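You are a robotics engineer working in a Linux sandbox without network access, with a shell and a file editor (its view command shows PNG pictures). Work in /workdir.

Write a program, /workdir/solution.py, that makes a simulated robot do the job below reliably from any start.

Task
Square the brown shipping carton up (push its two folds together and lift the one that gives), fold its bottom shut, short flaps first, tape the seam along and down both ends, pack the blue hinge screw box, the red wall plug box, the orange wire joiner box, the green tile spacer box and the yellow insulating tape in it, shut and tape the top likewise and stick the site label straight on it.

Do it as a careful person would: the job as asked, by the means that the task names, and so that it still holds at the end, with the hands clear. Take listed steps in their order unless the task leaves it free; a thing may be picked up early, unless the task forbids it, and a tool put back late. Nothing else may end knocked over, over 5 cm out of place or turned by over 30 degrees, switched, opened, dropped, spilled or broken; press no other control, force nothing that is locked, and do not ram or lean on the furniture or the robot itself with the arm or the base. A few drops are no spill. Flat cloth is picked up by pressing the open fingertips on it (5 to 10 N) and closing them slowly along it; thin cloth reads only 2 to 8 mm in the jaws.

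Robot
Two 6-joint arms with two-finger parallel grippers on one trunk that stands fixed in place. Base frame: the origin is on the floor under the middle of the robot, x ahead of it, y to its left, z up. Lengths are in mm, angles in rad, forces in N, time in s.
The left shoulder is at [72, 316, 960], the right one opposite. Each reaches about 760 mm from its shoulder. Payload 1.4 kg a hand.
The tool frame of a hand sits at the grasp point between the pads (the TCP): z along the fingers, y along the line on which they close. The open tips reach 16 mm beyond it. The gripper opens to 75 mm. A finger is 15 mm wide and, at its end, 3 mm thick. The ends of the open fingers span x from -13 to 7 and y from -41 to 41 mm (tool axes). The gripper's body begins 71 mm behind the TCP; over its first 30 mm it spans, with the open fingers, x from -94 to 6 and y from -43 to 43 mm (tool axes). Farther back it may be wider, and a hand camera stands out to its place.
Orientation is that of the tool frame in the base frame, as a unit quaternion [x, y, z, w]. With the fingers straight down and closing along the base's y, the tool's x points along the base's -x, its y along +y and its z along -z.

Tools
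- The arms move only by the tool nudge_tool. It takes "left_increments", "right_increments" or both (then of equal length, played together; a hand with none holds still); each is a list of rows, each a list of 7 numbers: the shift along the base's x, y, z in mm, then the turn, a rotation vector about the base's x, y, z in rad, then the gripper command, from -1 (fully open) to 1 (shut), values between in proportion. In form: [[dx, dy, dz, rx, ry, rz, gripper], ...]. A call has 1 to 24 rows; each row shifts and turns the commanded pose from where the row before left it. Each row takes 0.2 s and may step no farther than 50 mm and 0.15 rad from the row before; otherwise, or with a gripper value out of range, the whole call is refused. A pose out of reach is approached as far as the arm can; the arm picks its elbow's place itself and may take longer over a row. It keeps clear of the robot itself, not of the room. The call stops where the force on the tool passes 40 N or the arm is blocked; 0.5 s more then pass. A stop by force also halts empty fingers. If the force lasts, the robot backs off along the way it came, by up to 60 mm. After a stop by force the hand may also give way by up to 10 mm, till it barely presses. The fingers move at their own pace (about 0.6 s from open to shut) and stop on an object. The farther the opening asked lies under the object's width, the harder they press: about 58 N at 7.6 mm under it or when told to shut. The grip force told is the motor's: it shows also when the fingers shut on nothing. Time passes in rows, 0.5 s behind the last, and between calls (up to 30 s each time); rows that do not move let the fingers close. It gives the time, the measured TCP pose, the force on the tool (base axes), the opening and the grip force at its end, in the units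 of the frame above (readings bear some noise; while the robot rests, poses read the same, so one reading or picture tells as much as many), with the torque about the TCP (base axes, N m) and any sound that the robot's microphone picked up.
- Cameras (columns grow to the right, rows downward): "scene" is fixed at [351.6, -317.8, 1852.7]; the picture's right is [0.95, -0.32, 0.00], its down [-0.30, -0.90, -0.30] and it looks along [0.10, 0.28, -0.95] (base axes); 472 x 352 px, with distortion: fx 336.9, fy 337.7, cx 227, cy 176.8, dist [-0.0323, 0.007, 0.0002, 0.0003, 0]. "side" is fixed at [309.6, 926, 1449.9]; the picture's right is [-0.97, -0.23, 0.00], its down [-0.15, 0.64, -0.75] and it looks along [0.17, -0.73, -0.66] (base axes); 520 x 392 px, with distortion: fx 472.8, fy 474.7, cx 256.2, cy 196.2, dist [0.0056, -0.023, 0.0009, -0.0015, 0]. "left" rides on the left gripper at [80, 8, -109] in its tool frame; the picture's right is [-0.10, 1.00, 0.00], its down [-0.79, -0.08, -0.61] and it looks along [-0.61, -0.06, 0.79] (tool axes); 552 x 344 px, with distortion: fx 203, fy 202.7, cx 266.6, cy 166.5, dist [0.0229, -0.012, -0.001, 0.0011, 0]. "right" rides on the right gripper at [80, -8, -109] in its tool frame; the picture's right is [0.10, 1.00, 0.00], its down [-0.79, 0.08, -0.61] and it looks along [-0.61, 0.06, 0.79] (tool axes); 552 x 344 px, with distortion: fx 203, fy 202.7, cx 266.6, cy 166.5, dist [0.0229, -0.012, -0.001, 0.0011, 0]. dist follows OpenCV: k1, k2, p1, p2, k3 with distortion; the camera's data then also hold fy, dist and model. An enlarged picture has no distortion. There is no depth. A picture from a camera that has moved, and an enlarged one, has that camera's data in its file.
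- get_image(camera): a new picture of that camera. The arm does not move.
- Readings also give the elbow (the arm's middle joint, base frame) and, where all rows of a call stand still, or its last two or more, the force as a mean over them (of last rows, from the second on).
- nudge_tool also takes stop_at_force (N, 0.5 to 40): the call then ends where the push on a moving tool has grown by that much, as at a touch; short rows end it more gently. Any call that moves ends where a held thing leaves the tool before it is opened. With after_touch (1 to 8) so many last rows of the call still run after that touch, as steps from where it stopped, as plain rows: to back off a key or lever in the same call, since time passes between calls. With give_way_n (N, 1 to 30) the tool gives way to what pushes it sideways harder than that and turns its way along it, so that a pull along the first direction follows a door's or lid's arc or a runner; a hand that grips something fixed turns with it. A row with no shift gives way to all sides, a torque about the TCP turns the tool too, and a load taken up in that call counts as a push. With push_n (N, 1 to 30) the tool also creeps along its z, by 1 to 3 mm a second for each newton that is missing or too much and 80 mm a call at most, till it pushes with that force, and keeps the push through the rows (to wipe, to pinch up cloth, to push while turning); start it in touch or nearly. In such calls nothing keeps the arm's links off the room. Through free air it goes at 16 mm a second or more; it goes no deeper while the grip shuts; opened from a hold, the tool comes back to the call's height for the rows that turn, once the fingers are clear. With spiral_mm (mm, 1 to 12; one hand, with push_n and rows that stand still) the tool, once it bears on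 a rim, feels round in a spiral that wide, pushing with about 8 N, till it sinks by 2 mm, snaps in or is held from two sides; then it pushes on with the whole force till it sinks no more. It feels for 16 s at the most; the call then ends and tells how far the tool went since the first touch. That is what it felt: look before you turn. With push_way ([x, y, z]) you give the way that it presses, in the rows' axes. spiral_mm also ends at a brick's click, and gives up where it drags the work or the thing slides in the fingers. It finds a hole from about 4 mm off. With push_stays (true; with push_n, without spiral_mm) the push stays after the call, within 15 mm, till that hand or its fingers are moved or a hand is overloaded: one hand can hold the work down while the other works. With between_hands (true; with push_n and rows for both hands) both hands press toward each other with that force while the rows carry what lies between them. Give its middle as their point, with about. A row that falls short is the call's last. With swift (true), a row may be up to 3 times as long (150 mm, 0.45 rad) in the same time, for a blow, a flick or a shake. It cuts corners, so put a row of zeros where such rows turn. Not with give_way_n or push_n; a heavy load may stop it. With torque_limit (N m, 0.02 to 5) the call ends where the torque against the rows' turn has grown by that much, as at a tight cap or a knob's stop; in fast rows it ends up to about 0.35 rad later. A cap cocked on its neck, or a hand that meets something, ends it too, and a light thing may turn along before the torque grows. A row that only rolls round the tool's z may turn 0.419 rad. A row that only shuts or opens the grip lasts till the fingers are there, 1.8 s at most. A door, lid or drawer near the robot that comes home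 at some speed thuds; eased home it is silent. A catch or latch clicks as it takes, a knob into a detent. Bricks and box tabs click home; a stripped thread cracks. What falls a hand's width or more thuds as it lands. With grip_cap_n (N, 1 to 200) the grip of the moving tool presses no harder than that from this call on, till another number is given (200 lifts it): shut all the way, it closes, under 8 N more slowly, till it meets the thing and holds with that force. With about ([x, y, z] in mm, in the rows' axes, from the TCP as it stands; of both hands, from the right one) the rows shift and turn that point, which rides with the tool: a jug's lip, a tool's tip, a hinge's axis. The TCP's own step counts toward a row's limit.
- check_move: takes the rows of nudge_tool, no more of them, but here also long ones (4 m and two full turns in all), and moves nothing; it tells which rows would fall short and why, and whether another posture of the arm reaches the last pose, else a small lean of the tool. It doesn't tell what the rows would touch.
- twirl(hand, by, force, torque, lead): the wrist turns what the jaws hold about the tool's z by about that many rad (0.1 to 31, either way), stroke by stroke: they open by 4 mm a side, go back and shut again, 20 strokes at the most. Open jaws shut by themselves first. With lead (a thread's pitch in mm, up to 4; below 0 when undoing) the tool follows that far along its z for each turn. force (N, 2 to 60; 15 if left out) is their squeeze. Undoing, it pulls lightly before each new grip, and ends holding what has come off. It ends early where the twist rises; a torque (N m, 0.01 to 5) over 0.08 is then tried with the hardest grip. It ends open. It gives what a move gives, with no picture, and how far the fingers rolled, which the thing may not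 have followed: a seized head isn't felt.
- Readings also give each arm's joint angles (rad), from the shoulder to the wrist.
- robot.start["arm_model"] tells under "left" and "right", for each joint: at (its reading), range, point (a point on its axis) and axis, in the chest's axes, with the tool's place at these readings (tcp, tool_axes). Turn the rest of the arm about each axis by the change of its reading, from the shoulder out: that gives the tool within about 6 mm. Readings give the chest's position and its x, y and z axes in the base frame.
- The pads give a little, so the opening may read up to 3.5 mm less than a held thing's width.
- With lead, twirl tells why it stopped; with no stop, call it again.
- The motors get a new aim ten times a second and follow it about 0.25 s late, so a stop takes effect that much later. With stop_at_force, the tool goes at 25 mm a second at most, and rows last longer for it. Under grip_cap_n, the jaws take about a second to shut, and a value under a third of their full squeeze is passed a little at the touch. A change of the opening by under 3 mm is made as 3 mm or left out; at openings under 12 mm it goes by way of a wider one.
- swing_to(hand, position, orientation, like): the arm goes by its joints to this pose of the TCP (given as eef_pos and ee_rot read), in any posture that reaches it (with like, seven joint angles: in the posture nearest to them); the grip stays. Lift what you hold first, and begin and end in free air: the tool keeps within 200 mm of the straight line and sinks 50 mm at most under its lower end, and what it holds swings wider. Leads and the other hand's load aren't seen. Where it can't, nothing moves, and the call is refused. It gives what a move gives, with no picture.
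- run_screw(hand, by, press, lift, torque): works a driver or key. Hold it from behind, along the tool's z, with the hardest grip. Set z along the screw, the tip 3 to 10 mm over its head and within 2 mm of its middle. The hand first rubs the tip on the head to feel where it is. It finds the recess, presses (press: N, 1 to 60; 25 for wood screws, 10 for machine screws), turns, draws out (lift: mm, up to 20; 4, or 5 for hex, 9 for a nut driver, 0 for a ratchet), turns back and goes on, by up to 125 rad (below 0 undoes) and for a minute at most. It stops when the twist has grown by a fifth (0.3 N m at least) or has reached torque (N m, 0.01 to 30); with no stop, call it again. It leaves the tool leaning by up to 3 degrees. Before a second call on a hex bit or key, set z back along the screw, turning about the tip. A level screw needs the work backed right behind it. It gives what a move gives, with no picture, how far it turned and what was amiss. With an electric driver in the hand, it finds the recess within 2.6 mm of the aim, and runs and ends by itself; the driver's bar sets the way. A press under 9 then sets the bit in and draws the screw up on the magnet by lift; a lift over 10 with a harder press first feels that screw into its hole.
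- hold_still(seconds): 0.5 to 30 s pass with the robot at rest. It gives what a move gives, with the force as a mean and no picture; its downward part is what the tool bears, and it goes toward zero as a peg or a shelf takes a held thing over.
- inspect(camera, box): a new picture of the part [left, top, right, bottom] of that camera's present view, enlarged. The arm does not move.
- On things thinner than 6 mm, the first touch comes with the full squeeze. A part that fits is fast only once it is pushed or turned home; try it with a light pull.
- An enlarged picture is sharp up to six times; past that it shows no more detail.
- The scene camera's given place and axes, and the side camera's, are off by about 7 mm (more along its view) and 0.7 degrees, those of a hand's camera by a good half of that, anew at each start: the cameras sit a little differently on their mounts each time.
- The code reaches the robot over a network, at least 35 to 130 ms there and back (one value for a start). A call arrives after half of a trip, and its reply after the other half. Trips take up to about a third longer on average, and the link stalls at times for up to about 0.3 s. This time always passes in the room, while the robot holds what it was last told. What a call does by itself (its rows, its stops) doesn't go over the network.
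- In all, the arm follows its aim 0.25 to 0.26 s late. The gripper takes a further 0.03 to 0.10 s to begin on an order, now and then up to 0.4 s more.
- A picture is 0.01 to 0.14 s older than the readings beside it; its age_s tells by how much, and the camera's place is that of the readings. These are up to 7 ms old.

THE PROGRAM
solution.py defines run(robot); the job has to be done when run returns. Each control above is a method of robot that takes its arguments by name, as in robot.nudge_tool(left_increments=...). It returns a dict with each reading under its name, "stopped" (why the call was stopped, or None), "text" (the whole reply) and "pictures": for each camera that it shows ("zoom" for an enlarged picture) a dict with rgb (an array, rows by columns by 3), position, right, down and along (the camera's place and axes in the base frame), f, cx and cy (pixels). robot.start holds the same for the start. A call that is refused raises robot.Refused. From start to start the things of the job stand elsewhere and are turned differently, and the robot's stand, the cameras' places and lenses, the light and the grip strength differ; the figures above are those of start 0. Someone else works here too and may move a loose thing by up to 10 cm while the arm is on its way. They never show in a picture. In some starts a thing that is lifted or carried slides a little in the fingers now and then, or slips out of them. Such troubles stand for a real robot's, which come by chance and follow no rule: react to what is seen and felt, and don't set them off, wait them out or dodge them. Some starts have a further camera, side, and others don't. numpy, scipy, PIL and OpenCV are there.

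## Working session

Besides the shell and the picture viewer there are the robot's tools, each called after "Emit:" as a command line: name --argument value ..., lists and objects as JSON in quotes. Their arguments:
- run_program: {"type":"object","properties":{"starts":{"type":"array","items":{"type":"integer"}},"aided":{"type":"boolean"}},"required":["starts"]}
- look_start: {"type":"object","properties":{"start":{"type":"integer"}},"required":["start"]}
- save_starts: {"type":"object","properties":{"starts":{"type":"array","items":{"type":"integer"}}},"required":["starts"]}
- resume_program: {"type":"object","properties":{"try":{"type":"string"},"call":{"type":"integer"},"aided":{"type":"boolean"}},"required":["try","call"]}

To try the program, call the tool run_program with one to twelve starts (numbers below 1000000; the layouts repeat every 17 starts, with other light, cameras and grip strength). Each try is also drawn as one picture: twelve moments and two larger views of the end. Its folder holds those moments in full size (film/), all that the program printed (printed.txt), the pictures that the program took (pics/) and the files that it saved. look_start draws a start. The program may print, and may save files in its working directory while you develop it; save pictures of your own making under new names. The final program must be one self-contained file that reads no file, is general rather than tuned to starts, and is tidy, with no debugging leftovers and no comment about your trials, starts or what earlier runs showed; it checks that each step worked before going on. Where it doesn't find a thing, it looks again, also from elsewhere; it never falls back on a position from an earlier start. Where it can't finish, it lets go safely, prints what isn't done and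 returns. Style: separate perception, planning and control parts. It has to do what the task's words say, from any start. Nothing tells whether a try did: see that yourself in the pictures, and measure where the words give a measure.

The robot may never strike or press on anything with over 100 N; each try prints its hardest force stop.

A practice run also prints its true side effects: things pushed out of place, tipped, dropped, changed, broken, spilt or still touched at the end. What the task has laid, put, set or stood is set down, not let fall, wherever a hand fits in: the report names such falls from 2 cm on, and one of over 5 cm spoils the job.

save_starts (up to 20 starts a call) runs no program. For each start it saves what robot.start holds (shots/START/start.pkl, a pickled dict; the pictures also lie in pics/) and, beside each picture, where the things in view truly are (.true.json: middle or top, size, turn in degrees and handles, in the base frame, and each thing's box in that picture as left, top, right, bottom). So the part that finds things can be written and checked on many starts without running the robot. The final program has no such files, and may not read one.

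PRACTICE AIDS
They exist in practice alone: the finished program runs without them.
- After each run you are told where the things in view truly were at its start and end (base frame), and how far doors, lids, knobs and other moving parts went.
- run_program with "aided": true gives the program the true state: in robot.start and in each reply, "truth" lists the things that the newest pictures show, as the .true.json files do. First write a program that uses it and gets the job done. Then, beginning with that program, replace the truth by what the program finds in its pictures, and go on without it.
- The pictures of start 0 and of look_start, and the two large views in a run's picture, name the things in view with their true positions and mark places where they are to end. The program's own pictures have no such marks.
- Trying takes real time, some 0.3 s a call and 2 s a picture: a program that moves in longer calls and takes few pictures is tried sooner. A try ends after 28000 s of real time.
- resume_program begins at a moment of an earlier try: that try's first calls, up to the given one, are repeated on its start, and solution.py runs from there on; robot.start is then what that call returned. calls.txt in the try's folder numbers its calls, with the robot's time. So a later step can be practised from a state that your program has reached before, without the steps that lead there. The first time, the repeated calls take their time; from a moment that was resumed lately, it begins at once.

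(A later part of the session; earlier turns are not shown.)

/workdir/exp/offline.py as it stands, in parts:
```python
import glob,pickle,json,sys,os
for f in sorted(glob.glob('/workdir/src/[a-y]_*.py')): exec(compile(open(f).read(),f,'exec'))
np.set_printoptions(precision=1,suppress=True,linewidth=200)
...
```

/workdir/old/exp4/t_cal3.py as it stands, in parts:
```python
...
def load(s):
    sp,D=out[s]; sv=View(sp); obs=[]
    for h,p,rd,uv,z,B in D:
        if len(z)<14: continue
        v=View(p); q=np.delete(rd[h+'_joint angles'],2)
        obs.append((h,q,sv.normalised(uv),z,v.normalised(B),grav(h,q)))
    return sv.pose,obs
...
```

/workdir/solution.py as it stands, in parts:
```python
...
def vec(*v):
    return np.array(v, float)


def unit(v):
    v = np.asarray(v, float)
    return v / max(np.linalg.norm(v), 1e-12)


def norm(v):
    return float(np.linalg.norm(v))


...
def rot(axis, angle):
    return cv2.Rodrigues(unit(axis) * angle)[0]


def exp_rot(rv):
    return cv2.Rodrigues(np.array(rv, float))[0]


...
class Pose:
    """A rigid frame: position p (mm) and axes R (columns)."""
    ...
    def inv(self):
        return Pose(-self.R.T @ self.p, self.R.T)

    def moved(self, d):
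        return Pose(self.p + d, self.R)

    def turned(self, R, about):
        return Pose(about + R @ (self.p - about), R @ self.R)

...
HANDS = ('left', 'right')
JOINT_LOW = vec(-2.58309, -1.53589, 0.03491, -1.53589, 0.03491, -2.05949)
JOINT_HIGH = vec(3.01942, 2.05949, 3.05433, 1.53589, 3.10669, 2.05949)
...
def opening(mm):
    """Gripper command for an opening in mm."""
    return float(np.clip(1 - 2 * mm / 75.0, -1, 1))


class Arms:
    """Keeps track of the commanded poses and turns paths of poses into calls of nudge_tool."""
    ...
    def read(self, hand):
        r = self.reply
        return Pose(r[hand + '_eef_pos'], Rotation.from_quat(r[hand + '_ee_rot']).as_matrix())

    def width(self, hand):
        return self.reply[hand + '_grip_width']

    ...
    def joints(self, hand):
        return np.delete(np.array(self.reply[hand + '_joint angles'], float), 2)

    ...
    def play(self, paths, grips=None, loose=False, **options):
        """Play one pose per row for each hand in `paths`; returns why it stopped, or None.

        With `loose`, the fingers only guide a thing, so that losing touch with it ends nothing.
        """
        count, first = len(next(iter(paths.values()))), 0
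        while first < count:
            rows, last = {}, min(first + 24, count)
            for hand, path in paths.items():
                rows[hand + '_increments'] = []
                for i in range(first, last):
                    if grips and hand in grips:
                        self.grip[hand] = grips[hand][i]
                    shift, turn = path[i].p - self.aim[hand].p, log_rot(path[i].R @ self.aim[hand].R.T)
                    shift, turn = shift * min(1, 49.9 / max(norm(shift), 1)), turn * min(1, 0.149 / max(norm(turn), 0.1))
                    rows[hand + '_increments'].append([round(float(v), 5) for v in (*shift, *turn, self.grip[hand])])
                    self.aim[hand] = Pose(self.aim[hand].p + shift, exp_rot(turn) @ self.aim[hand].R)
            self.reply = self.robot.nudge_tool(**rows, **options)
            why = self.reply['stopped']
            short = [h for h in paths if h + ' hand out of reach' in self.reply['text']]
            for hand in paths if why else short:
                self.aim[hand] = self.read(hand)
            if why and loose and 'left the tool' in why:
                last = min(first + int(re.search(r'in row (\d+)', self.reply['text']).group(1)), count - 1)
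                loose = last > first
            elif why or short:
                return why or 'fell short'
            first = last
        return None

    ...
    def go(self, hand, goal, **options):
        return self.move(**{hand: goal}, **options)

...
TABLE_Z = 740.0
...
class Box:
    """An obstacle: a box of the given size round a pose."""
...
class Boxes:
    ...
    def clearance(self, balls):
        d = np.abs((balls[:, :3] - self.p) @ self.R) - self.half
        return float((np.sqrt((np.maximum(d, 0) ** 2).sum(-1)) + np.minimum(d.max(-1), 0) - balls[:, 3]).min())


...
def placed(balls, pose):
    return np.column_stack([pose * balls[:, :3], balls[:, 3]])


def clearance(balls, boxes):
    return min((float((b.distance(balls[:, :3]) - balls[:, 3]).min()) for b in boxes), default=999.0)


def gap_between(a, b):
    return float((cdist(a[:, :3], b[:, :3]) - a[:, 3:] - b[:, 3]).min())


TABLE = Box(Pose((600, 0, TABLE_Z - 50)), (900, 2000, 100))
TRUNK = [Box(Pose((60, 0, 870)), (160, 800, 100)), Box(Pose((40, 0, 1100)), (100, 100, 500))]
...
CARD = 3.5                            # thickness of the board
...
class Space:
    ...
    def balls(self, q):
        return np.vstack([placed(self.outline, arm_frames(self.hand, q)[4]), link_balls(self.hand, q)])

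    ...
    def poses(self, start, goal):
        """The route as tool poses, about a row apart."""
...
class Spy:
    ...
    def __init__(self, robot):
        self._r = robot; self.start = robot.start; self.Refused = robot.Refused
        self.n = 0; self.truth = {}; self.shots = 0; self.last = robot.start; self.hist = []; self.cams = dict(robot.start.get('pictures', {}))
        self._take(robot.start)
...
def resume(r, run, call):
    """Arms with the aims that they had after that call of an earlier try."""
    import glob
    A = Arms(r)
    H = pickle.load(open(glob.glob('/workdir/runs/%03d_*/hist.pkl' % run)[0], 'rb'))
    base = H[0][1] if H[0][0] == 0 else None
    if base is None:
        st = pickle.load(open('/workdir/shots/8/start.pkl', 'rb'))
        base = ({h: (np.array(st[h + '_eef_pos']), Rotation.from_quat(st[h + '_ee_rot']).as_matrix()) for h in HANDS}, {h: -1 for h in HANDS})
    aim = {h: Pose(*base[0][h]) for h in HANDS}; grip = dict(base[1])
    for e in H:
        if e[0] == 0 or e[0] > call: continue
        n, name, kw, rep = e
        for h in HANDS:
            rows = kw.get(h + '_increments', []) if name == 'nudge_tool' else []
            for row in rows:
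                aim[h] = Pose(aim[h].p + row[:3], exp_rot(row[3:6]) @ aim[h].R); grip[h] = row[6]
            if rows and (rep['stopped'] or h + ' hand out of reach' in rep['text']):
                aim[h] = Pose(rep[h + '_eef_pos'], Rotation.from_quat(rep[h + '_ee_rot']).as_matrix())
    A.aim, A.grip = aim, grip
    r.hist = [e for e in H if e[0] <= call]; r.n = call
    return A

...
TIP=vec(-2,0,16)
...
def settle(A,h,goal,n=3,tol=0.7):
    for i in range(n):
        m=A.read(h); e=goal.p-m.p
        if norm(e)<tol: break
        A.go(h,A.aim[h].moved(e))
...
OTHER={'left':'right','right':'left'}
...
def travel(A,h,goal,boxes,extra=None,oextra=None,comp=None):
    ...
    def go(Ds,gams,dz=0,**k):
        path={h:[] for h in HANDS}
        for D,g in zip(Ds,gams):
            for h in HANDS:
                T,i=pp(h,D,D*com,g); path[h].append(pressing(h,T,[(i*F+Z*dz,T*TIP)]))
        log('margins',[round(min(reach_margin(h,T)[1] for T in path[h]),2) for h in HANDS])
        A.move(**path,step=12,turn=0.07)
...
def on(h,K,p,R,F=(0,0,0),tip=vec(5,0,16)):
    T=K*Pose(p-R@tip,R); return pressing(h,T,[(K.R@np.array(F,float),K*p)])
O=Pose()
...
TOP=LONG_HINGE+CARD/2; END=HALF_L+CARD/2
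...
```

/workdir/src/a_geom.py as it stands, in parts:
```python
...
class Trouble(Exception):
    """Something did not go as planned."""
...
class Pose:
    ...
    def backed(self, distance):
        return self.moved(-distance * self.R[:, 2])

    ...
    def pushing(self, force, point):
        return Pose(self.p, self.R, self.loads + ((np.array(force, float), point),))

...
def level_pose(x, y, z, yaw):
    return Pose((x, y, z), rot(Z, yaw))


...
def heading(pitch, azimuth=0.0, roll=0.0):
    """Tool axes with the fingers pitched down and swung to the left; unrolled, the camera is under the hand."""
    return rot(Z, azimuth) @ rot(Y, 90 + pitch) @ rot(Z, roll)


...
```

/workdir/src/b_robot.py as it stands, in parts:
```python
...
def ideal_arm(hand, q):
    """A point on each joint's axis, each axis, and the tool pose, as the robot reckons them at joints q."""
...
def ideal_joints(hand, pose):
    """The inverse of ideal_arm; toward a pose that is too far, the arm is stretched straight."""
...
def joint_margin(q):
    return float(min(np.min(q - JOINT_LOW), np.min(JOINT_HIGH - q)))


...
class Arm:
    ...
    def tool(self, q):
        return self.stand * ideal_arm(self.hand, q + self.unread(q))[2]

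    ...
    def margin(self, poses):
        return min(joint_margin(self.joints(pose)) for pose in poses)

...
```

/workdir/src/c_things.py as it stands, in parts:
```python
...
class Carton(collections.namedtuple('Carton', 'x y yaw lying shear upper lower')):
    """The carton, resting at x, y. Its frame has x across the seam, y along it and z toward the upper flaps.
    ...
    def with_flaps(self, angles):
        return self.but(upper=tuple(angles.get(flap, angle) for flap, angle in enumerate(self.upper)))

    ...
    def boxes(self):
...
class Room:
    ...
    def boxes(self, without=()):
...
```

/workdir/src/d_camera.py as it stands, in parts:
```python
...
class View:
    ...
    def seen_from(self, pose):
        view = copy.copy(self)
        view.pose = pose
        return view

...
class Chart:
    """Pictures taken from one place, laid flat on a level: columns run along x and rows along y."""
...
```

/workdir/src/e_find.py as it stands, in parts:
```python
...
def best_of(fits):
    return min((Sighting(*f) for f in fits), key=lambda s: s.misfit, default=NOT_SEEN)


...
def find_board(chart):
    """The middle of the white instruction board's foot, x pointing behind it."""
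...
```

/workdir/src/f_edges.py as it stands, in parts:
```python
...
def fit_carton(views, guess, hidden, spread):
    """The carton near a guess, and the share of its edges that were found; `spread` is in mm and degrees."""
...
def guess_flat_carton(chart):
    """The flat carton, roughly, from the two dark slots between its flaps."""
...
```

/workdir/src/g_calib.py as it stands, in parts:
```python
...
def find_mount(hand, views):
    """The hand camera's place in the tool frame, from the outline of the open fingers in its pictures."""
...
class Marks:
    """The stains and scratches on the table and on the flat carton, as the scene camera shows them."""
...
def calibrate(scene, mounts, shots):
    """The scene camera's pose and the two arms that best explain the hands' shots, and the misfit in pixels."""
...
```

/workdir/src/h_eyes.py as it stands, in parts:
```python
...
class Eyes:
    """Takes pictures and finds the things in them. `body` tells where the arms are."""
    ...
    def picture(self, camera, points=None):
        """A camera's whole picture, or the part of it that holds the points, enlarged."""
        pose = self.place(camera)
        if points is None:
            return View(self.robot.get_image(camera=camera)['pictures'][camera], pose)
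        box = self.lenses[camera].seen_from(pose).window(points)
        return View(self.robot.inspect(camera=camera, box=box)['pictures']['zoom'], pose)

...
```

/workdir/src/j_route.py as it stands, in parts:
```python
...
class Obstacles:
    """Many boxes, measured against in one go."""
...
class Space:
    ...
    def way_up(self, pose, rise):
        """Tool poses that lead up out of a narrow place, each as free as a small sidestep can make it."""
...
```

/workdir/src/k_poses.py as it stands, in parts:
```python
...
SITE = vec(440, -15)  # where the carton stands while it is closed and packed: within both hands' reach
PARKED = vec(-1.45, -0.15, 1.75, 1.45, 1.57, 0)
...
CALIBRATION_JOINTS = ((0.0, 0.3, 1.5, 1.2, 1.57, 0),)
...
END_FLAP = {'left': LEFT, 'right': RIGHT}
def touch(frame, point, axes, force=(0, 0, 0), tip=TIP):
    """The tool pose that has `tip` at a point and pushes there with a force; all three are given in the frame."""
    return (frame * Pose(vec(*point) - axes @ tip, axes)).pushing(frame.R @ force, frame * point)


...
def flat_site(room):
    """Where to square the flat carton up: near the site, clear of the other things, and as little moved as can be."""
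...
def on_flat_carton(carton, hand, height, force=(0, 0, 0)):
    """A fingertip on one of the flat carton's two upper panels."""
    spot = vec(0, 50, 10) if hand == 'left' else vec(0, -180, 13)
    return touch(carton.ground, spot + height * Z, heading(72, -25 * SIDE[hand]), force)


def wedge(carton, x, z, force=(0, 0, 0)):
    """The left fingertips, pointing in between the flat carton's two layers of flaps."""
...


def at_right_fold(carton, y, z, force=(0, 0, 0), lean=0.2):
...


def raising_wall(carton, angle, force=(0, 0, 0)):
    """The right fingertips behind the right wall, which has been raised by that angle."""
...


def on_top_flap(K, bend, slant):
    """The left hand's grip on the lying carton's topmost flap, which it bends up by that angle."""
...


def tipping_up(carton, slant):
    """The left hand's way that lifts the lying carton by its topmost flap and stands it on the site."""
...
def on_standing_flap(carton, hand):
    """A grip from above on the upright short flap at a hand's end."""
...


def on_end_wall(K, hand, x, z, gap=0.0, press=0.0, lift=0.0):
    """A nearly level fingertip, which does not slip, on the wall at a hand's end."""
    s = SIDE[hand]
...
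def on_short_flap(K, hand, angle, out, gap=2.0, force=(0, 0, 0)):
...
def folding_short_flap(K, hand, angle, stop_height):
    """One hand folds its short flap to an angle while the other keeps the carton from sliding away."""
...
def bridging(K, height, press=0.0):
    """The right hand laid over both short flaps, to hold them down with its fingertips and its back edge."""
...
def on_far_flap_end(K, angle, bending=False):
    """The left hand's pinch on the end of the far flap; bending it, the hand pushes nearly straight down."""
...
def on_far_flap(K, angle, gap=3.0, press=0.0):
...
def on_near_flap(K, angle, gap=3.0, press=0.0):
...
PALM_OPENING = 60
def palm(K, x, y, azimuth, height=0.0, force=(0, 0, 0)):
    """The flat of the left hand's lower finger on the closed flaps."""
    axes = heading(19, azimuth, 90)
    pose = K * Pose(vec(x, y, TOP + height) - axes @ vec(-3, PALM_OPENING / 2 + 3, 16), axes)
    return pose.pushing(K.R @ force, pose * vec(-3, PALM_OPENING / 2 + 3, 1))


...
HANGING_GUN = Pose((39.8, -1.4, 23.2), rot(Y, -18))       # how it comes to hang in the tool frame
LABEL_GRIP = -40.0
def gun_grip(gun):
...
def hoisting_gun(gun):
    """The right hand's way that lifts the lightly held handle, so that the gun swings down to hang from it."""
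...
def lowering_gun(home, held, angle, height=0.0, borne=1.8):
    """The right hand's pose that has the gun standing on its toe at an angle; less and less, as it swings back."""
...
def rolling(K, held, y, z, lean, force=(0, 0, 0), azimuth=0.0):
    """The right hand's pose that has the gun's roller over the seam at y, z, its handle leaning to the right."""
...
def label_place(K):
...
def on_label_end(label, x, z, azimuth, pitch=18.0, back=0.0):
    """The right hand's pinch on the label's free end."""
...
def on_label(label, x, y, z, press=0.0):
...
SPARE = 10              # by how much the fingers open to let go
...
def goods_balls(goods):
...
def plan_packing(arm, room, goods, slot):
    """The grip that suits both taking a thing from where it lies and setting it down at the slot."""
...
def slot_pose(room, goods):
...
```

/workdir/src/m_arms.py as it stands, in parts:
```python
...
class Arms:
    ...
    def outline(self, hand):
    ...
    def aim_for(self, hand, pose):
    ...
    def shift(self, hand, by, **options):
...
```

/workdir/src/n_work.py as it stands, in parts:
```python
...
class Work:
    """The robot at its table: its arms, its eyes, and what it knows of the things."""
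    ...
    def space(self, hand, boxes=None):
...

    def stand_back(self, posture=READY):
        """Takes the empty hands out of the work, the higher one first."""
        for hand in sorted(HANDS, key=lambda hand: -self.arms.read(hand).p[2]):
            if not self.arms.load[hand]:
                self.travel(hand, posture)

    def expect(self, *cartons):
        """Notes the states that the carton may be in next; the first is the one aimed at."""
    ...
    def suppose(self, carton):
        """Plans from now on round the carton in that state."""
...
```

```bash
cd /workdir
python3 - <<'E'
s=open('src/k_poses.py').read()
s=s.replace("""    axes = heading(19, azimuth, 90)
    pose = K * Pose(vec(x, y, TOP + height) - axes @ vec(-3, PALM_OPENING / 2 + 3, 16), axes)
    return pose.pushing(K.R @ force, pose * vec(-3, PALM_OPENING / 2 + 3, 1))
""","""    tip = vec(-3, -PALM_OPENING / 2 - 3, 16)
    pose = touch(K, (x, y, TOP + height), heading(19, azimuth, 90), tip=tip)
    return pose.pushing(K.R @ force, pose * (tip - 15 * Z))
""")
open('src/k_poses.py','w').write(s)
E
cat > src/p_steps.py <<'E'


# ======================================================================================
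# CONTROL: finding the things
# ======================================================================================
UNKNOWN_ROOM = [Box(Pose((500, 0, 780)), (700, 1400, 90)), Box(Pose((810, 0, 900)), (400, 1400, 400))]
WELL_SEEN = 3.5  # misfit in mm up to which a sighting is trusted


def find_flat_carton(views):
    carton, share = fit_carton(views, guess_flat_carton(Chart(views, (170, -450), (750, 400), TABLE_Z + 13)), None, 10)
    require(share > 0.6, 'the flat carton is not to be found')
    return carton


def look_round(w):
    """Surveys the table from above, then from both hands, and calibrates the arms and cameras on what they share."""
    arms, eyes, room = w.arms, w.eyes, w.room
    arms.grip(dict.fromkeys(HANDS, 75))
    for hand in HANDS:
        w.travel(hand, PARKED, UNKNOWN_ROOM)
    survey = eyes.survey()
    marks, pictures, mounts, shots = Marks(survey, find_flat_carton(survey)), {}, {}, {}
    for hand in HANDS:
        pictures[hand] = []
        for q in CALIBRATION_JOINTS:
            w.travel(hand, vec(*q), UNKNOWN_ROOM)
            pictures[hand].append((eyes.picture(hand), arms.joints(hand)))
        w.travel(hand, PARKED, UNKNOWN_ROOM)
        mounts[hand] = find_mount(hand, [view for view, _ in pictures[hand]])
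        shots[hand] = [shot for shot in itertools.starmap(marks.shot, pictures[hand]) if shot]
        require(shots[hand], 'the %s hand camera shows nothing to calibrate on' % hand)
    eyes.scene, arms.model, _ = calibrate(eyes.scene, mounts, shots)
    survey = [view.seen_from(eyes.scene) for view in survey]
    close = {hand: [view.seen_from(arms.model[hand].tool(q) * arms.model[hand].mount) for view, q in pictures[hand]] for hand in HANDS}

    def anywhere(finder, hand, low, high, z=TABLE_Z):
        found = finder(Chart(survey, low, high, z))
        for view in close[hand]:
            if found.misfit > WELL_SEEN:
                found = best_of([found, finder(Chart([view], low, high, z))])
        return found.pose if found.misfit < 3 * WELL_SEEN else None

    room.carton, w.carton_seen_at = find_flat_carton(survey), arms.moves
    room.board = find_board(Chart(survey, (400, -600), (1100, 500), TABLE_Z, step=2.5)).pose
    room.gun = anywhere(find_gun, 'right', (150, -700), (800, -50))
    room.feeder = anywhere(find_label, 'right', (150, -750), (750, -200), LABEL_Z)
    sightings = {goods: anywhere(functools.partial(find_goods, goods=goods), 'left', (150, 0), (850, 650)) for goods in GOODS}
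    room.goods = {goods: pose for goods, pose in sightings.items() if pose}


def things_found(w):
    return w.room.carton and w.room.gun and w.room.feeder


# ======================================================================================
# CONTROL: squaring the carton up and turning it
# ======================================================================================
def slide_flat_carton(w):
    arms, carton = w.arms, w.carton()
    target = flat_site(w.room)
    arms.grip(dict.fromkeys(HANDS, 0))
    for hand in HANDS:
        w.travel(hand, on_flat_carton(carton, hand, 25))
    w.expect(target)
    arms.move({hand: on_flat_carton(carton, hand, 0, -7 * Z) for hand in HANDS}, step=10)
    drag = {hand: target.ground.R.T @ unit(on_flat_carton(target, hand, 0).p - on_flat_carton(carton, hand, 0).p) for hand in HANDS}
    arms.move({hand: on_flat_carton(target, hand, 0, 3 * drag[hand] - 7 * Z) for hand in HANDS}, step=10)
    arms.move({hand: [on_flat_carton(target, hand, 0, -3 * Z), on_flat_carton(target, hand, 30)] for hand in HANDS}, step=12)
    w.suppose(target)


def flat_carton_placed(w):
    return w.carton().shear != FLAT or flat_site(w.room) == w.room.carton


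def pin_lower_layer(w, carton):
    """Slips the left fingertips in between the two layers of flaps and presses the lower one on the table."""
    arms, ground = w.arms, carton.ground.inv()
    for rise in (5.0, 6.5, 3.8, 8.0):
        arms.go('left', [wedge(carton, -148, 12), wedge(carton, -148, 0, -2.5 * Z)], step=5)
        table = (ground * arms.tip('left'))[2]
        entry = wedge(carton, -148, table + rise)
        arms.go('left', entry)
        arms.settle('left', entry, 0.7)
        arms.shift('left', 26 * carton.ground.R[:, 0], step=4)
        x = (ground * arms.tip('left'))[0]
        arms.go('left', wedge(carton, x, table + CARD, vec(1, 0, -8)), step=5)
        x, _, z = ground * arms.tip('left')
        if x > -131 and 0 < z - table < 7:
            return
        arms.go('left', [wedge(carton, x, z + 1), wedge(carton, -150, z + 1)], step=10)
    raise Trouble('the fingertips do not get in between the layers of the flat carton')


def square_up(w):
    """Holds the lower layer, pushes the right fold toward the left one and lifts it, well past square, so that it stays."""
    arms, carton = w.arms, w.carton()
    start = carton.shear - FLAT
    arms.grip(dict.fromkeys(HANDS, 0))
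    w.expect(*(carton.but(shear=shear) for shear in (0, -45)))
    if start < 10:
        w.travel('right', at_right_fold(carton, -220, 35))
        w.travel('left', wedge(carton, -150, 25))
        arms.go('right', at_right_fold(carton, -220, 13, -6 * Z), step=6)
        pin_lower_layer(w, carton)
        arms.go('right', [at_right_fold(carton, y, z) for y, z in ((-220, 40), (-301, 40), (-301, 10))])
        arms.go('right', [at_right_fold(carton, -300, 0, -Z), at_right_fold(carton, -290, 1, 3 * Y)], step=5)
    else:
        w.travel('left', wedge(carton, -118, 22))
        arms.go('left', wedge(carton, -118, CARD, vec(1, 0, -8)), step=6)
        w.travel('right', raising_wall(carton, start).moved(-25 * Y))
    angles = [angle for angle in (8, 15, 25, 40, 55, 70, 90, 105, 120, 130, 140) if angle > start]
    arms.go('right', [raising_wall(carton, angle, vec(0, 2, 1) if angle < 100 else Y) for angle in angles], step=12)
    arms.go('right', [raising_wall(carton, angle) for angle in (125, 110, 90, 75)], step=15)
    arms.move({'right': raising_wall(carton, 75).moved(vec(0, -40, 30)), 'left': [wedge(carton, -122, 14), wedge(carton, -165, 22)]})
    w.suppose(carton.but(shear=0))


def squared(w):
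    return not w.carton().lying or abs(w.carton().shear) < 15


def stand_up(w):
    """Lifts the lying carton by its topmost flap, so that it comes to stand with its open end up."""
    arms, carton = w.arms, w.carton()
    K, standing = carton.pose, carton.but(x=SITE[0], y=SITE[1], yaw=0, lying=False, shear=0)
    slant = max(range(25, 61, 5), key=lambda slant: min(0.08, arms.model['left'].margin(tipping_up(carton, slant))) - abs(slant - 40) / 2000)
    grip = on_top_flap(K, 22, slant)
    astride = Pose(on_top_flap(K, 0, slant).p + 5 * Z, grip.R)
    arms.grip({'left': 50})
    w.travel('left', astride.moved(50 * K.R[:, 2] + 10 * Z))
    w.expect(standing, standing.but(shear=14, yaw=-4))
    arms.go('left', astride, step=15)
    arms.opening['left'] = 0
    arms.go('left', grip, step=5, grip_cap_n=20)
    require(arms.width('left') > 0.8, 'the topmost flap is not between the fingers')
    arms.go('left', tipping_up(carton, slant), step=14, turn=4.5)
    w.suppose(standing)
    arms.grip({'left': 30})
    arms.go('left', arms.goal['left'].turned(rot(Y, -10), arms.goal['left'].p).moved(vec(-5, 10, 45)))


def standing(w):
    return not w.carton().lying


def carry_by_short_flaps(w, carton, target):
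    arms, away = w.arms, vec(-15, 0, 48)
    arms.grip(dict.fromkeys(HANDS, 40))
    for hand in HANDS:
        w.travel(hand, on_standing_flap(carton, hand).moved(away))
    arms.move({hand: on_standing_flap(carton, hand) for hand in HANDS}, step=15)
    arms.grip(dict.fromkeys(HANDS, 0), cap=25, rows=4)
    require(min(map(arms.width, HANDS)) > 0.8, 'a short flap is not between the fingers')
    arms.move({hand: [on_standing_flap(at, hand).moved(up * Z) for at, up in ((carton, 8), (target, 8), (target, 0))] for hand in HANDS},
              step=8, turn=3.5)
    arms.grip(dict.fromkeys(HANDS, 30))
    arms.move({hand: on_standing_flap(target, hand).moved(away) for hand in HANDS})


def take_by_end_walls(w, K, x, z, press):
    w.arms.grip(dict.fromkeys(HANDS, 0))
    for hand in HANDS:
        w.travel(hand, on_end_wall(K, hand, x, z, gap=30))
    w.arms.move({hand: [on_end_wall(K, hand, x, z, gap=3), on_end_wall(K, hand, x, z, press=press)] for hand in HANDS}, step=11)


def put_on_site(w):
    """Moves the standing carton to where both hands reach all of it, and sets it square."""
    carton = w.carton()
    target = carton.but(x=SITE[0], y=SITE[1], yaw=0, shear=0)
    w.expect(target)
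    if max(carton.upper) < 15:
        carry_by_short_flaps(w, carton, target)
    else:
        take_by_end_walls(w, carton.pose, 0, 15, 6)
        w.arms.move({hand: [on_end_wall(target.pose, hand, 0, 15, press=6), on_end_wall(target.pose, hand, 0, 15, gap=30)] for hand in HANDS},
                    step=8)
    w.suppose(target)


def on_site(w):
    carton = w.carton()
    strict = max(carton.upper) < 15
    return norm(SITE - carton[:2]) < (15 if strict else 30) and abs(carton.yaw) < (4 if strict else 7) and (abs(carton.shear) < 3 or not strict)


def swing_over(w):
    """Lifts the carton by two points near one side, so that it swings over, and lays it down with its open end near."""
    carton = w.carton()
    K, x, z = carton.pose, -58, -11
    lying = Carton(min(485, w.room.board.p[0] - 120) if w.room.board else 485, SITE[1], 0, True, carton.shear, UP, FOLDED)
    take_by_end_walls(w, K, x, z, 5)
    w.expect(lying)
    start, end = K * vec(x, 0, z), vec(lying.x + z, lying.y, TABLE_Z + FLANK - x)
    top = TABLE_Z + math.hypot(FLANK - x, carton.depth + z) + 12
    way = (((start[0] + 10, start[1], (start[2] + top) / 2, carton.yaw), 0.6), ((start[0] + 40, start[1], top, carton.yaw), 0.6),
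           ((end[0] - 25, end[1], top, 0), 0.6), ((*end, 0), -0.5))
    for place, lift in way:
        w.arms.move({hand: on_end_wall(level_pose(*place), hand, 0, 0, press=5, lift=lift) for hand in HANDS}, step=10)
    w.arms.move({hand: on_end_wall(level_pose(*end, 0), hand, 0, 0, gap=35) for hand in HANDS}, step=12)
    w.suppose(lying)


def swung_over(w):
    return w.carton().lower == FOLDED


# ======================================================================================
# CONTROL: folding the flaps
# ======================================================================================
SHORT_FLAP_REST, LONG_FLAP_REST = 66, 53  # where the flaps spring back to


def fold_short_flap(w, hand):
    """Folds a short flap well past level, so that it springs back only part of the way."""
    arms, carton, other = w.arms, w.carton(), OTHER[hand]
    K, flap = carton.pose, END_FLAP[hand]
    start, stop_height = max(0, carton.upper[flap]), 25 if carton.upper[END_FLAP[other]] < 15 else -8
    arms.grip(dict.fromkeys(HANDS, 0))
    w.travel(hand, on_short_flap(K, hand, start, 72, 25))
    w.travel(other, on_short_flap(K, other, 0, stop_height, 25))
    w.expect(carton.with_flaps({flap: SHORT_FLAP_REST}), carton.with_flaps({flap: 35}))
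    arms.move({hand: on_short_flap(K, hand, start, 72, 4), other: on_short_flap(K, other, 0, stop_height)}, step=10)
    way = [folding_short_flap(K, hand, angle, stop_height) for angle in (6, 13, 25, 40, 55, 70, 85, 100, 113, 126) if angle > start]
    arms.move({h: [poses[h] for poses in way] for h in HANDS}, step=12)
    arms.move({hand: [on_short_flap(K, hand, angle, 62, gap) for angle, gap in ((110, 10), (90, 10), (70, 10), (55, 25))],
               other: on_short_flap(K, other, 0, stop_height, 25)}, step=20)
    w.suppose(w.guesses[0])


def short_flap_folded(w, hand):
    return w.carton().upper[END_FLAP[hand]] > 55


def fold_long_flaps(w):
    """The right hand keeps the short flaps down while the left one folds the far flap on to them; then the near flap."""
    arms, carton = w.arms, w.carton()
    K, shut = carton.pose, carton.but(upper=(LONG_FLAP_REST, LONG_FLAP_REST, 84, 84))
    start = max(0, carton.upper[FAR])
    if start < 40:
        arms.grip({'left': 34, 'right': 0})
        w.travel('right', bridging(K, 55))
        w.travel('left', on_far_flap_end(K, start).backed(55))
        w.expect(shut, shut.with_flaps({NEAR: 0}), shut.with_flaps({NEAR: 0, FAR: 25}))
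        arms.move({'right': bridging(K, 2, 6), 'left': on_far_flap_end(K, start)}, step=14)
        arms.grip({'left': 0}, cap=25, rows=5)
        require(arms.width('left') > 0.8, 'the far flap is not between the fingers')
        arms.go('left', [on_far_flap_end(K, angle, True) for angle in (3, 10, 18, 26, 34, 38) if angle > start], step=12, turn=4.5)
        arms.go('right', [bridging(K, 50).moved(-10 * Y), bridging(K, 60).moved(-110 * Y)])
        arms.go('left', [on_far_flap_end(K, angle, True) for angle in (48, 58, 66)], step=12, turn=4.5)
        w.suppose(shut.with_flaps({NEAR: carton.upper[NEAR], FAR: 66}))
        w.travel('right', on_far_flap(K, 66, 25))
        arms.go('right', on_far_flap(K, 66, press=6), step=8)
        arms.opening['left'] = 16
        arms.go('left', [on_far_flap_end(K, 66)] * 3, loose=True)
        arms.go('left', on_far_flap_end(K, 66).backed(65), step=15, loose=True)
    else:
        arms.grip({'right': 0})
        w.travel('right', on_far_flap(K, start, 25))
        w.expect(shut)
        arms.go('right', on_far_flap(K, start, press=3), step=8)
    arms.go('right', [on_far_flap(K, 78, press=6), on_far_flap(K, 90, press=14)], step=10)
    w.suppose(shut.with_flaps({NEAR: carton.upper[NEAR], FAR: 90}))
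    start = max(0, carton.upper[NEAR])
    arms.grip({'left': 0})
    w.travel('left', on_near_flap(K, start, 22))
    arms.go('left', on_near_flap(K, start), step=8)
    arms.go('left', [on_near_flap(K, angle, press=5) for angle in np.linspace(start, 90, 13)[1:]], step=15)
    arms.move({'left': [on_near_flap(K, 90), on_near_flap(K, 70, 8), on_near_flap(K, 50, 25)],
               'right': [on_far_flap(K, 90), on_far_flap(K, 70, 8), on_far_flap(K, 50, 25)]}, step=15)
    w.suppose(shut)


def long_flaps_folded(w):
    return min(w.carton().upper[:2]) > 40


# ======================================================================================
# CONTROL: taping
# ======================================================================================
def note_gun_held(w, held):
    w.gun_held, w.room.gun = held, None
    w.arms.load['right'] = Load(placed(GUN_BALLS, held), GUN_WEIGHT, held * GUN_MASS_CENTRE)


def take_gun(w):
    """Takes the gun lightly by the end of its handle and lifts it till it hangs; then grips it hard."""
    arms, room = w.arms, w.room
    arms.grip({'right': 75})
    for _ in range(3):
        aimed = room.gun
        w.travel('right', gun_grip(aimed).moved(130 * Z))
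        found = find_gun(w.eyes.chart('right', aimed * vec(60, 0, 0), 260))
        require(found.misfit < 2 * WELL_SEEN, 'the tape gun is not where it was')
        room.gun = found.pose
        if norm(room.gun.p - aimed.p) < 20:
            break
    gun = room.gun
    w.gun_home = w.gun_home or gun
    arms.grip({'right': 42})
    arms.go('right', [gun_grip(gun).moved(50 * Z), gun_grip(gun)], step=14)
    arms.settle('right', gun_grip(gun), 1.5)
    arms.grip({'right': 0}, cap=9, rows=4)
    require(16 < arms.width('right') < 27, "the tape gun's handle is not between the fingers")
    arms.go('right', hoisting_gun(gun), step=12, turn=3.5)
    arms.grip({'right': 0}, cap=200, rows=3)
    note_gun_held(w, HANGING_GUN)


def gun_in_hand(w):
    return w.arms.load['right'] is not None and 16 < w.arms.width('right') < 27


def roll(w, K, *stations, step=12.0, azimuth=0.0):
    """Takes the gun's roller through stations (y, z, lean, force)."""
    w.arms.go('right', [rolling(K, w.gun_held, *station, azimuth=azimuth) for station in stations], step=step)


def rest_gun(w):
    w.travel('right', Pose((470, -400, 1085), heading(2)))


def tape_right_half(w):
    """The left hand presses the flaps shut while the gun runs along the seam to the right and down that end."""
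    arms, carton = w.arms, w.carton()
    K, shut, down = carton.pose, carton.but(upper=FOLDED), -6.5 * Z
    arms.grip({'left': PALM_OPENING})
    w.travel('left', palm(K, 38, 85, -45, 85))
    w.expect(shut)
    arms.go('left', [palm(K, 38, 85, -45, height, -press * Z) for height, press in ((50, 3), (25, 7), (0, 15))], step=12)
    w.suppose(shut)
    w.travel('right', rolling(K, w.gun_held, 28, TOP + 35, 50))
    roll(w, K, (28, TOP + 12, 50, down))
    roll(w, K, (-110, TOP + 12, 55, down))
    roll(w, K, (-110, TOP + 20, 58), (-END - 20, TOP + 12, 62), (-END - 18, TOP - 20, 65))
    roll(w, K, (-END - 12, TOP - 20, 65, 6 * Y))
    roll(w, K, (-END - 12, TOP - 55, 65, 6 * Y), step=8)
    roll(w, K, (-END - 16, TOP - 55, 65), (-END - 70, TOP - 40, 45), (-END - 90, TOP + 70, 30), step=25)
    arms.go('left', [palm(K, 38, 85, -45, 0, -4 * Z), palm(K, 38, 85, -45, 60)], step=20)
    rest_gun(w)


def tape_left_half(w):
    """The left hand anchors the carton while the gun runs up the left end and on along the seam."""
    arms, K, down = w.arms, w.carton().pose, -7 * Z
    arms.grip({'left': PALM_OPENING})
    w.travel('left', palm(K, -42, -55, -15, 30))
    arms.go('left', palm(K, -42, -55, -15, 0, -20 * Z), step=15)
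    w.travel('right', rolling(K, w.gun_held, END + 35, TOP - 46, 3, azimuth=5))
    arms.go('left', palm(K, -42, -55, -15, 0, vec(0, 3.5, -20)))
    roll(w, K, (END + 12, TOP - 48, 3, -6.5 * Y), azimuth=5)
    roll(w, K, (END + 12, TOP - 16, 3, -6.5 * Y), step=8, azimuth=5)
    roll(w, K, (END + 20, TOP - 16, 8), (END + 18, TOP + 20, 18), (112, TOP + 22, 25), azimuth=8)
    roll(w, K, (112, TOP + 12, 25, down), azimuth=8)
    roll(w, K, (15, TOP + 12, 25, down), azimuth=8)
    roll(w, K, (15, TOP + 45, 25), (-190, TOP + 60, 25), step=25)
    arms.go('left', [palm(K, -42, -55, -15, 0, -3 * Z), palm(K, -42, -55, -15, 40)], step=20)
    rest_gun(w)


def taped(w, hand):
    return False


def put_gun_back(w):
    """Stands the gun on its toe, loosens the grip and lets it swing back till it lies where it was taken."""
    arms, home, held = w.arms, w.gun_home, w.gun_held
    w.travel('right', Pose(*[getattr(lowering_gun(home, held, 68, 60), name) for name in 'pR']))
    arms.load['right'], w.room.gun = None, home
    arms.go('right', lowering_gun(home, held, 68), step=10)
    arms.grip({'right': 0}, cap=9, rows=3)
    arms.go('right', [lowering_gun(home, held, angle, borne=1.8 if angle else 0) for angle in (60, 52, 44, 36, 28, 20, 12, 5, 0)],
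            step=14, turn=5)
    arms.grip({'right': 42})
    arms.shift('right', 90 * Z)


def gun_put_back(w):
    return w.arms.load['right'] is None


# ======================================================================================
# CONTROL: packing
# ======================================================================================
def sight_goods(w, goods):
    """Hovers over a thing and looks at it, till it is where it was expected."""
    arms, room = w.arms, w.room
    arms.grip({'left': 75})
    for _ in range(4):
        plan, aimed = plan_packing(arms.model['left'], room, goods, slot_pose(room, goods)), room.goods[goods]
        w.travel('left', plan.pick.backed(120))
        chart = w.eyes.chart('left', aimed.p, 200)
        found = find_goods(chart, goods)
        require(found.misfit < 2 * WELL_SEEN, 'the %s is not where it was' % goods.name)
        room.goods[goods] = found.pose
        if norm(found.pose.p - aimed.p) < 25:
            return


def pack(w, goods):
    arms, room, width = w.arms, w.room, goods.size[1]
    w.carton()
    sight_goods(w, goods)
    slot = slot_pose(room, goods)
    plan = plan_packing(arms.model['left'], room, goods, slot)
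    arms.grip({'left': min(75, width + 20)})
    w.travel('left', plan.pick.backed(50))
    arms.go('left', plan.pick, step=12)
    arms.settle('left', plan.pick, 1.5)
    arms.grip({'left': 0}, cap=14, rows=5)
    require(abs(arms.width('left') - width) < 7, 'the %s is not between the fingers' % goods.name)
    del room.goods[goods]
    arms.load['left'] = Load(placed(goods_balls(goods), plan.grip.inv()), 1.0, plan.grip.inv().p)
    arms.go('left', plan.pick.moved(55 * Z).backed(10), step=15)
    way = w.space('left').way_up(plan.place.moved(4 * Z), 185)
    w.travel('left', way[-1])
    arms.go('left', way[-2::-1] + [plan.place], step=16)
    arms.load['left'], room.goods[goods] = None, slot
    arms.grip({'left': width + SPARE})
    arms.go('left', way, step=20, loose=True)


def packed(w, goods):
    return goods in w.room.goods and np.all(np.abs(w.room.carton.pose.inv() * w.room.goods[goods].p) < (INNER_W, INNER_L, TOP))


# ======================================================================================
# CONTROL: the label
# ======================================================================================
def stick_label(w):
    """Peels the label off by its free end, lays it on the carton and presses it on."""
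    arms, feeder = w.arms, w.room.feeder
    K = w.carton().pose
    place = label_place(K)
    pitch, azimuth = max(itertools.product((18, 25, 35, 45), (20, 30, 40, 10)), key=lambda way: min(0.1, arms.model['right'].margin(
        [on_label_end(feeder, LABEL_GRIP, z, way[1], way[0], back) for z, back in ((0, 35), (0, 0), (110, 0))] +
        [on_label_end(place, x, z, way[1], way[0]) for x, z in ((-27, 90), (-40, 9), (-120, 40))])))
    arms.grip({'left': 0, 'right': 30})
    before = on_label_end(feeder, LABEL_GRIP, 0, azimuth, pitch, 35)
    w.travel('right', before)
    arms.settle('right', before)
    arms.shift('right', 35 * before.R[:, 2], step=10)
    arms.grip({'right': 0}, cap=20, rows=4)
    arms.go('right', on_label_end(feeder, LABEL_GRIP, 110, azimuth, pitch), step=8)
    arms.load['right'] = Load(vec(0, 0, 50, 65)[None], 0.0, TIP)
    over = on_label_end(place, LABEL_GRIP + 15, 90, azimuth, pitch)
    w.travel('right', over)
    arms.settle('right', over)
    offset = arms.goal['right'].p - over.p
    arms.load['right'] = None
    arms.go('right', [on_label_end(place, LABEL_GRIP + x, z, azimuth, pitch).moved(offset) for x, z in ((15, 55), (7, 38), (2, 20), (0, 9))], step=8)

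    def dab(*spots):
        arms.go('left', [on_label(place, x, y, z, press) for x, y in spots for z, press in ((20, 0), (2, 6), (2, 6), (20, 0))], step=15)

    w.travel('left', on_label(place, 45, 0, 40))
    dab((45, 0), (25, 0))
    arms.go('left', [on_label(place, 5, 0, 20), on_label(place, 5, 0, 2, 10)], step=15)
    arms.grip({'right': 14}, rows=3)
    arms.go('right', [on_label_end(place, x, z, azimuth, pitch) for x, z in ((-55, 14), (-100, 14), (-120, 40))], step=6, loose=True)
    arms.go('left', on_label(place, 5, 0, 20))
    dab((-12, 0), (-30, 0), (-48, 0))
    arms.go('left', on_label(place, -48, 0, 60))


def labelled(w):
    return False
E
cat > src/q_run.py <<'E'


# ======================================================================================
# CONTROL: the job
# ======================================================================================
Step = collections.namedtuple('Step', 'name act done')


def for_one(name, act, done, which):
    return Step(name, lambda w: act(w, which), lambda w: done(w, which))


def closing(end):
    """The steps that fold and tape one end of the carton."""
    placing = Step('setting the carton in place', put_on_site, on_site)
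    return [placing, for_one("folding the %s's left flap" % end, fold_short_flap, short_flap_folded, 'left'),
            placing, for_one("folding the %s's right flap" % end, fold_short_flap, short_flap_folded, 'right'),
            placing, Step("folding the %s's long flaps" % end, fold_long_flaps, long_flaps_folded),
            placing, Step('taking the tape gun', take_gun, gun_in_hand),
            Step("taping the %s's right half" % end, tape_right_half, lambda w: taped(w, 'right')),
            Step("taping the %s's left half" % end, tape_left_half, lambda w: taped(w, 'left')),
            Step('putting the tape gun back', put_gun_back, gun_put_back)]


STEPS = [Step('finding the things', look_round, things_found),
         Step('sliding the flat carton within reach', slide_flat_carton, flat_carton_placed),
         Step('squaring the carton up', square_up, squared),
         Step('standing it bottom up', stand_up, standing),
         *closing('bottom'),
         Step('laying it down', swing_over, swung_over),
         Step('standing it upright', stand_up, standing),
         Step('setting the carton in place', put_on_site, on_site),
         *(for_one('packing the ' + goods.name, pack, packed, goods) for goods in GOODS),
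         *closing('top'),
         Step('sticking the label on', stick_label, labelled)]


def recover(w):
    w.arms.grip({hand: min(75, w.arms.width(hand) + 15) for hand in HANDS if not w.arms.load[hand]})
    w.stand_back()


def carry_out(w, step, tries=3):
    """Does a step unless it is done, checks it, and tries again where it did not work."""
    complaint = 'it did not work'
    for attempt in range(tries + 1):
        try:
            if step.done(w):
                return
            if attempt < tries:
                step.act(w)
        except Trouble as trouble:
            complaint = str(trouble)
            recover(w)
    raise Trouble(complaint)


def run(robot):
    w = Work(robot)
    for index, step in enumerate(STEPS):
        try:
            carry_out(w, step)
        except Trouble as trouble:
            print('Gave up at %s: %s.' % (step.name, trouble))
            print('Not done: %s.' % '; '.join(dict.fromkeys(step.name for step in STEPS[index:])))
            return
    w.stand_back()
E
cat > mk.sh <<'E'
#!/bin/bash
# mk.sh            -> final solution.py ;  mk.sh dev [extra.py] -> with the development layer
cd /workdir; cat src/[a-y]_*.py > solution.py
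if [ "$1" = dev ]; then cat src/z_dev.py $2 >> solution.py; fi
python3 -m py_compile solution.py
E
cat > dry.py <<'E'
#!/usr/bin/env python3
"""dry.py [layouts] [-v] [-s first last] [-e seed]: kinematic dry run of the whole job with perfect sight"""
import sys,glob,pickle,time,traceback
for f in sorted(glob.glob('/workdir/src/[a-y]_*.py')): exec(compile(open(f).read(),f,'exec'))
np.set_printoptions(precision=0,suppress=True,linewidth=200)
LAY=pickle.load(open('/workdir/old/lay.pkl','rb')); V='-v' in sys.argv
def opt(k,n): 
    if k not in sys.argv: return None
    i=sys.argv.index(k); v=sys.argv[i+1:i+1+n]; del sys.argv[i:i+1+n]; return v
RANGE=opt('-s',2); SEED=opt('-e',1); EXTRA=opt('-x',1)
def get(L,word):
    for k,v in L.items():
        if word in k and v is not None and len(v): return np.array(v if np.ndim(v)==1 else v[0],float)
def furnish(room,n):
    L=LAY[n]; c=get(L,'carton'); room.carton=Carton(c[0],c[1],c[2]+90,True,FLAT,UP,UP)
    for g in GOODS: v=get(L,g.name); room.goods[g]=level_pose(v[0],v[1],TABLE_Z+g.size[2]/2,v[2])
    v=get(L,'gun'); v=vec(c[0]+24,c[1]-391,2) if v is None else v; room.gun=level_pose(v[0],v[1],GUN_Z,v[2])*Pose((-90,-17,0))
    v=get(L,'label'); room.feeder=level_pose(v[0],v[1],LABEL_Z,v[2]+90)
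    v=get(L,'board'); room.board=level_pose(v[0],v[1],TABLE_Z,v[2])
class Fake:
    def __init__(s):
        s.P={h:ideal_arm(h,PARKED)[2] for h in HANDS}; s.W={h:75 for h in HANDS}; s.t=0; s.n=0; s.start=s.reply(); s.notes=[]
        s.start['pictures']=pickle.load(open('/workdir/shots/8/start.pkl','rb'))['pictures']
    def reply(s):
        r=dict(stopped=None,text='',time_s=s.t)
        for h in HANDS:
            q=ideal_joints(h,s.P[h]); r[h+'_eef_pos']=s.P[h].p; r[h+'_ee_rot']=Rotation.from_matrix(s.P[h].R).as_quat(); r[h+'_joint angles']=np.insert(q,2,0); r[h+'_grip_width']=s.W[h]
        return r
    def nudge_tool(s,**k):
        s.n+=1
        for h in HANDS:
            for row in k.get(h+'_increments',[]):
                assert norm(row[:3])<=50 and norm(row[3:6])<=0.15,row
                s.P[h]=Pose(s.P[h].p+row[:3],exp_rot(row[3:6])@s.P[h].R); s.W[h]=(1-row[6])*37.5; n=len(k[h+'_increments'])
        s.t+=0.5+0.2*n; return s.reply()
def require(c,why): pass
FOUND={}
def find_gun(ch): return Sighting(W.room.gun,0)
def find_goods(ch,g): return Sighting(W.room.goods[g],0)
Eyes.chart=lambda *a,**k:None
Eyes.carton=lambda s,g:g[0]
_move=Arms.move
def move(s,goals,**k):
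    fr=sys._getframe(1)
    while fr.f_code.co_name in('go','shift','settle','travel','roll','stand_back','dab'): tr=fr.f_code.co_name; fr=fr.f_back
    where='%s:%d'%(fr.f_code.co_name,fr.f_lineno); before=dict(s.goal); _move(s,goals,**k); out=[]
    G={h:g if isinstance(g,list) else [g] for h,g in goals.items()}; worst=collections.defaultdict(lambda:999)
    inside=[g for g in W.room.goods if packed(W,g)]
    others=Obstacles(W.room.boxes(without=('carton',*inside)+(('gun',) if 'gun' in where else ())+((CUR,) if 'pack' in where else ()))+TRUNK); tab=Obstacles([TABLE]); car=Obstacles(W.room.carton.boxes())
    for i in range(max(map(len,G.values()))):
        B={}
        for h in HANDS:
            P=G[h][min(i,len(G[h])-1)] if h in G else s.goal[h]; q=s.model[h].joints(P); B[h]=s.model[h].balls(q,s.outline(h))
            if h in G:
                m=joint_margin(q); qa=ideal_joints(h,s.aim_for(h,P))
                if 100*m<worst[h[0]+'m']: worst[h[0]+'m']=100*m; jj=np.argmin(np.minimum(q-JOINT_LOW,JOINT_HIGH-q))+1; FOUND[h[0]+'m']=jj
                for key,O in(('o',others),('t',tab),('c',car)): worst[h[0]+key]=min(worst[h[0]+key],O.clearance(B[h]))
        worst['gap']=min(worst['gap'],gap_between(B['left'],B['right']))
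    lim=dict(m=4,o=5,t=-3,c=-6,p=8)
    bad=['%s %.0f'%(k+(str(FOUND[k]) if k[-1]=='m' else ''),v) for k,v in worst.items() if V or v<lim[k[-1]]]
    if bad: NOTES.append(where+' '+' '.join(bad))
Arms.move=move
if EXTRA: exec(open(EXTRA[0]).read())
ALL=collections.defaultdict(list)
for n in [int(a) for a in sys.argv[1:] if a.isdigit()] or range(17):
    f=Fake(); W=Work(f); furnish(W.room,n); W.carton_seen_at=0; NOTES=[]; t0=time.time()
    if SEED:
        rng=np.random.default_rng(int(SEED[0])+n)
        for h in HANDS:
            e=rng.normal(size=15)*ARM_DOUBT; W.arms.model[h]=Arm(h,e[:6],e[6:9],e[9:12])
    for i,step in enumerate(STEPS):
        if i==0 or RANGE and not int(RANGE[0])<=i<=int(RANGE[1]): continue
        CUR=next((g for g in GOODS if g.name in step.name),None)
        try:
            if not step.done(W): step.act(W)
        except Exception as e:
            NOTES.append('FAIL %s: %s'%(step.name,traceback.format_exc()[-400:] if not isinstance(e,Trouble) else e)); 
            if not CUR: break
            W.arms.load['left']=None; W.room.goods[CUR]=slot_pose(W.room,CUR)
        ALL[n]+=['%d %s'%(i,x) for x in NOTES]; NOTES=[]
    ALL[n]+=NOTES
    print('== layout',n,'calls',f.n,'robot %.0f s'%f.t,'cpu %.0f'%(time.time()-t0)); print('\n'.join(ALL[n]))
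E
chmod +x dry.py; ./dry.py 8
```

```text
== layout 8 calls 25 robot 49 s cpu 0
pin_lower_layer:84 lt -6
pin_lower_layer:86 lt -6
pin_lower_layer:88 lt -7
pin_lower_layer:92 lt -36
pin_lower_layer:84 lt -4
pin_lower_layer:86 lt -4
pin_lower_layer:88 lt -7
pin_lower_layer:92 lt -36
pin_lower_layer:84 lt -7
pin_lower_layer:86 lt -7
pin_lower_layer:88 lt -7
pin_lower_layer:92 lt -36
pin_lower_layer:88 lt -7
pin_lower_layer:92 lt -36
FAIL squaring the carton up: the fingertips do not get in between the layers of the flat carton
```

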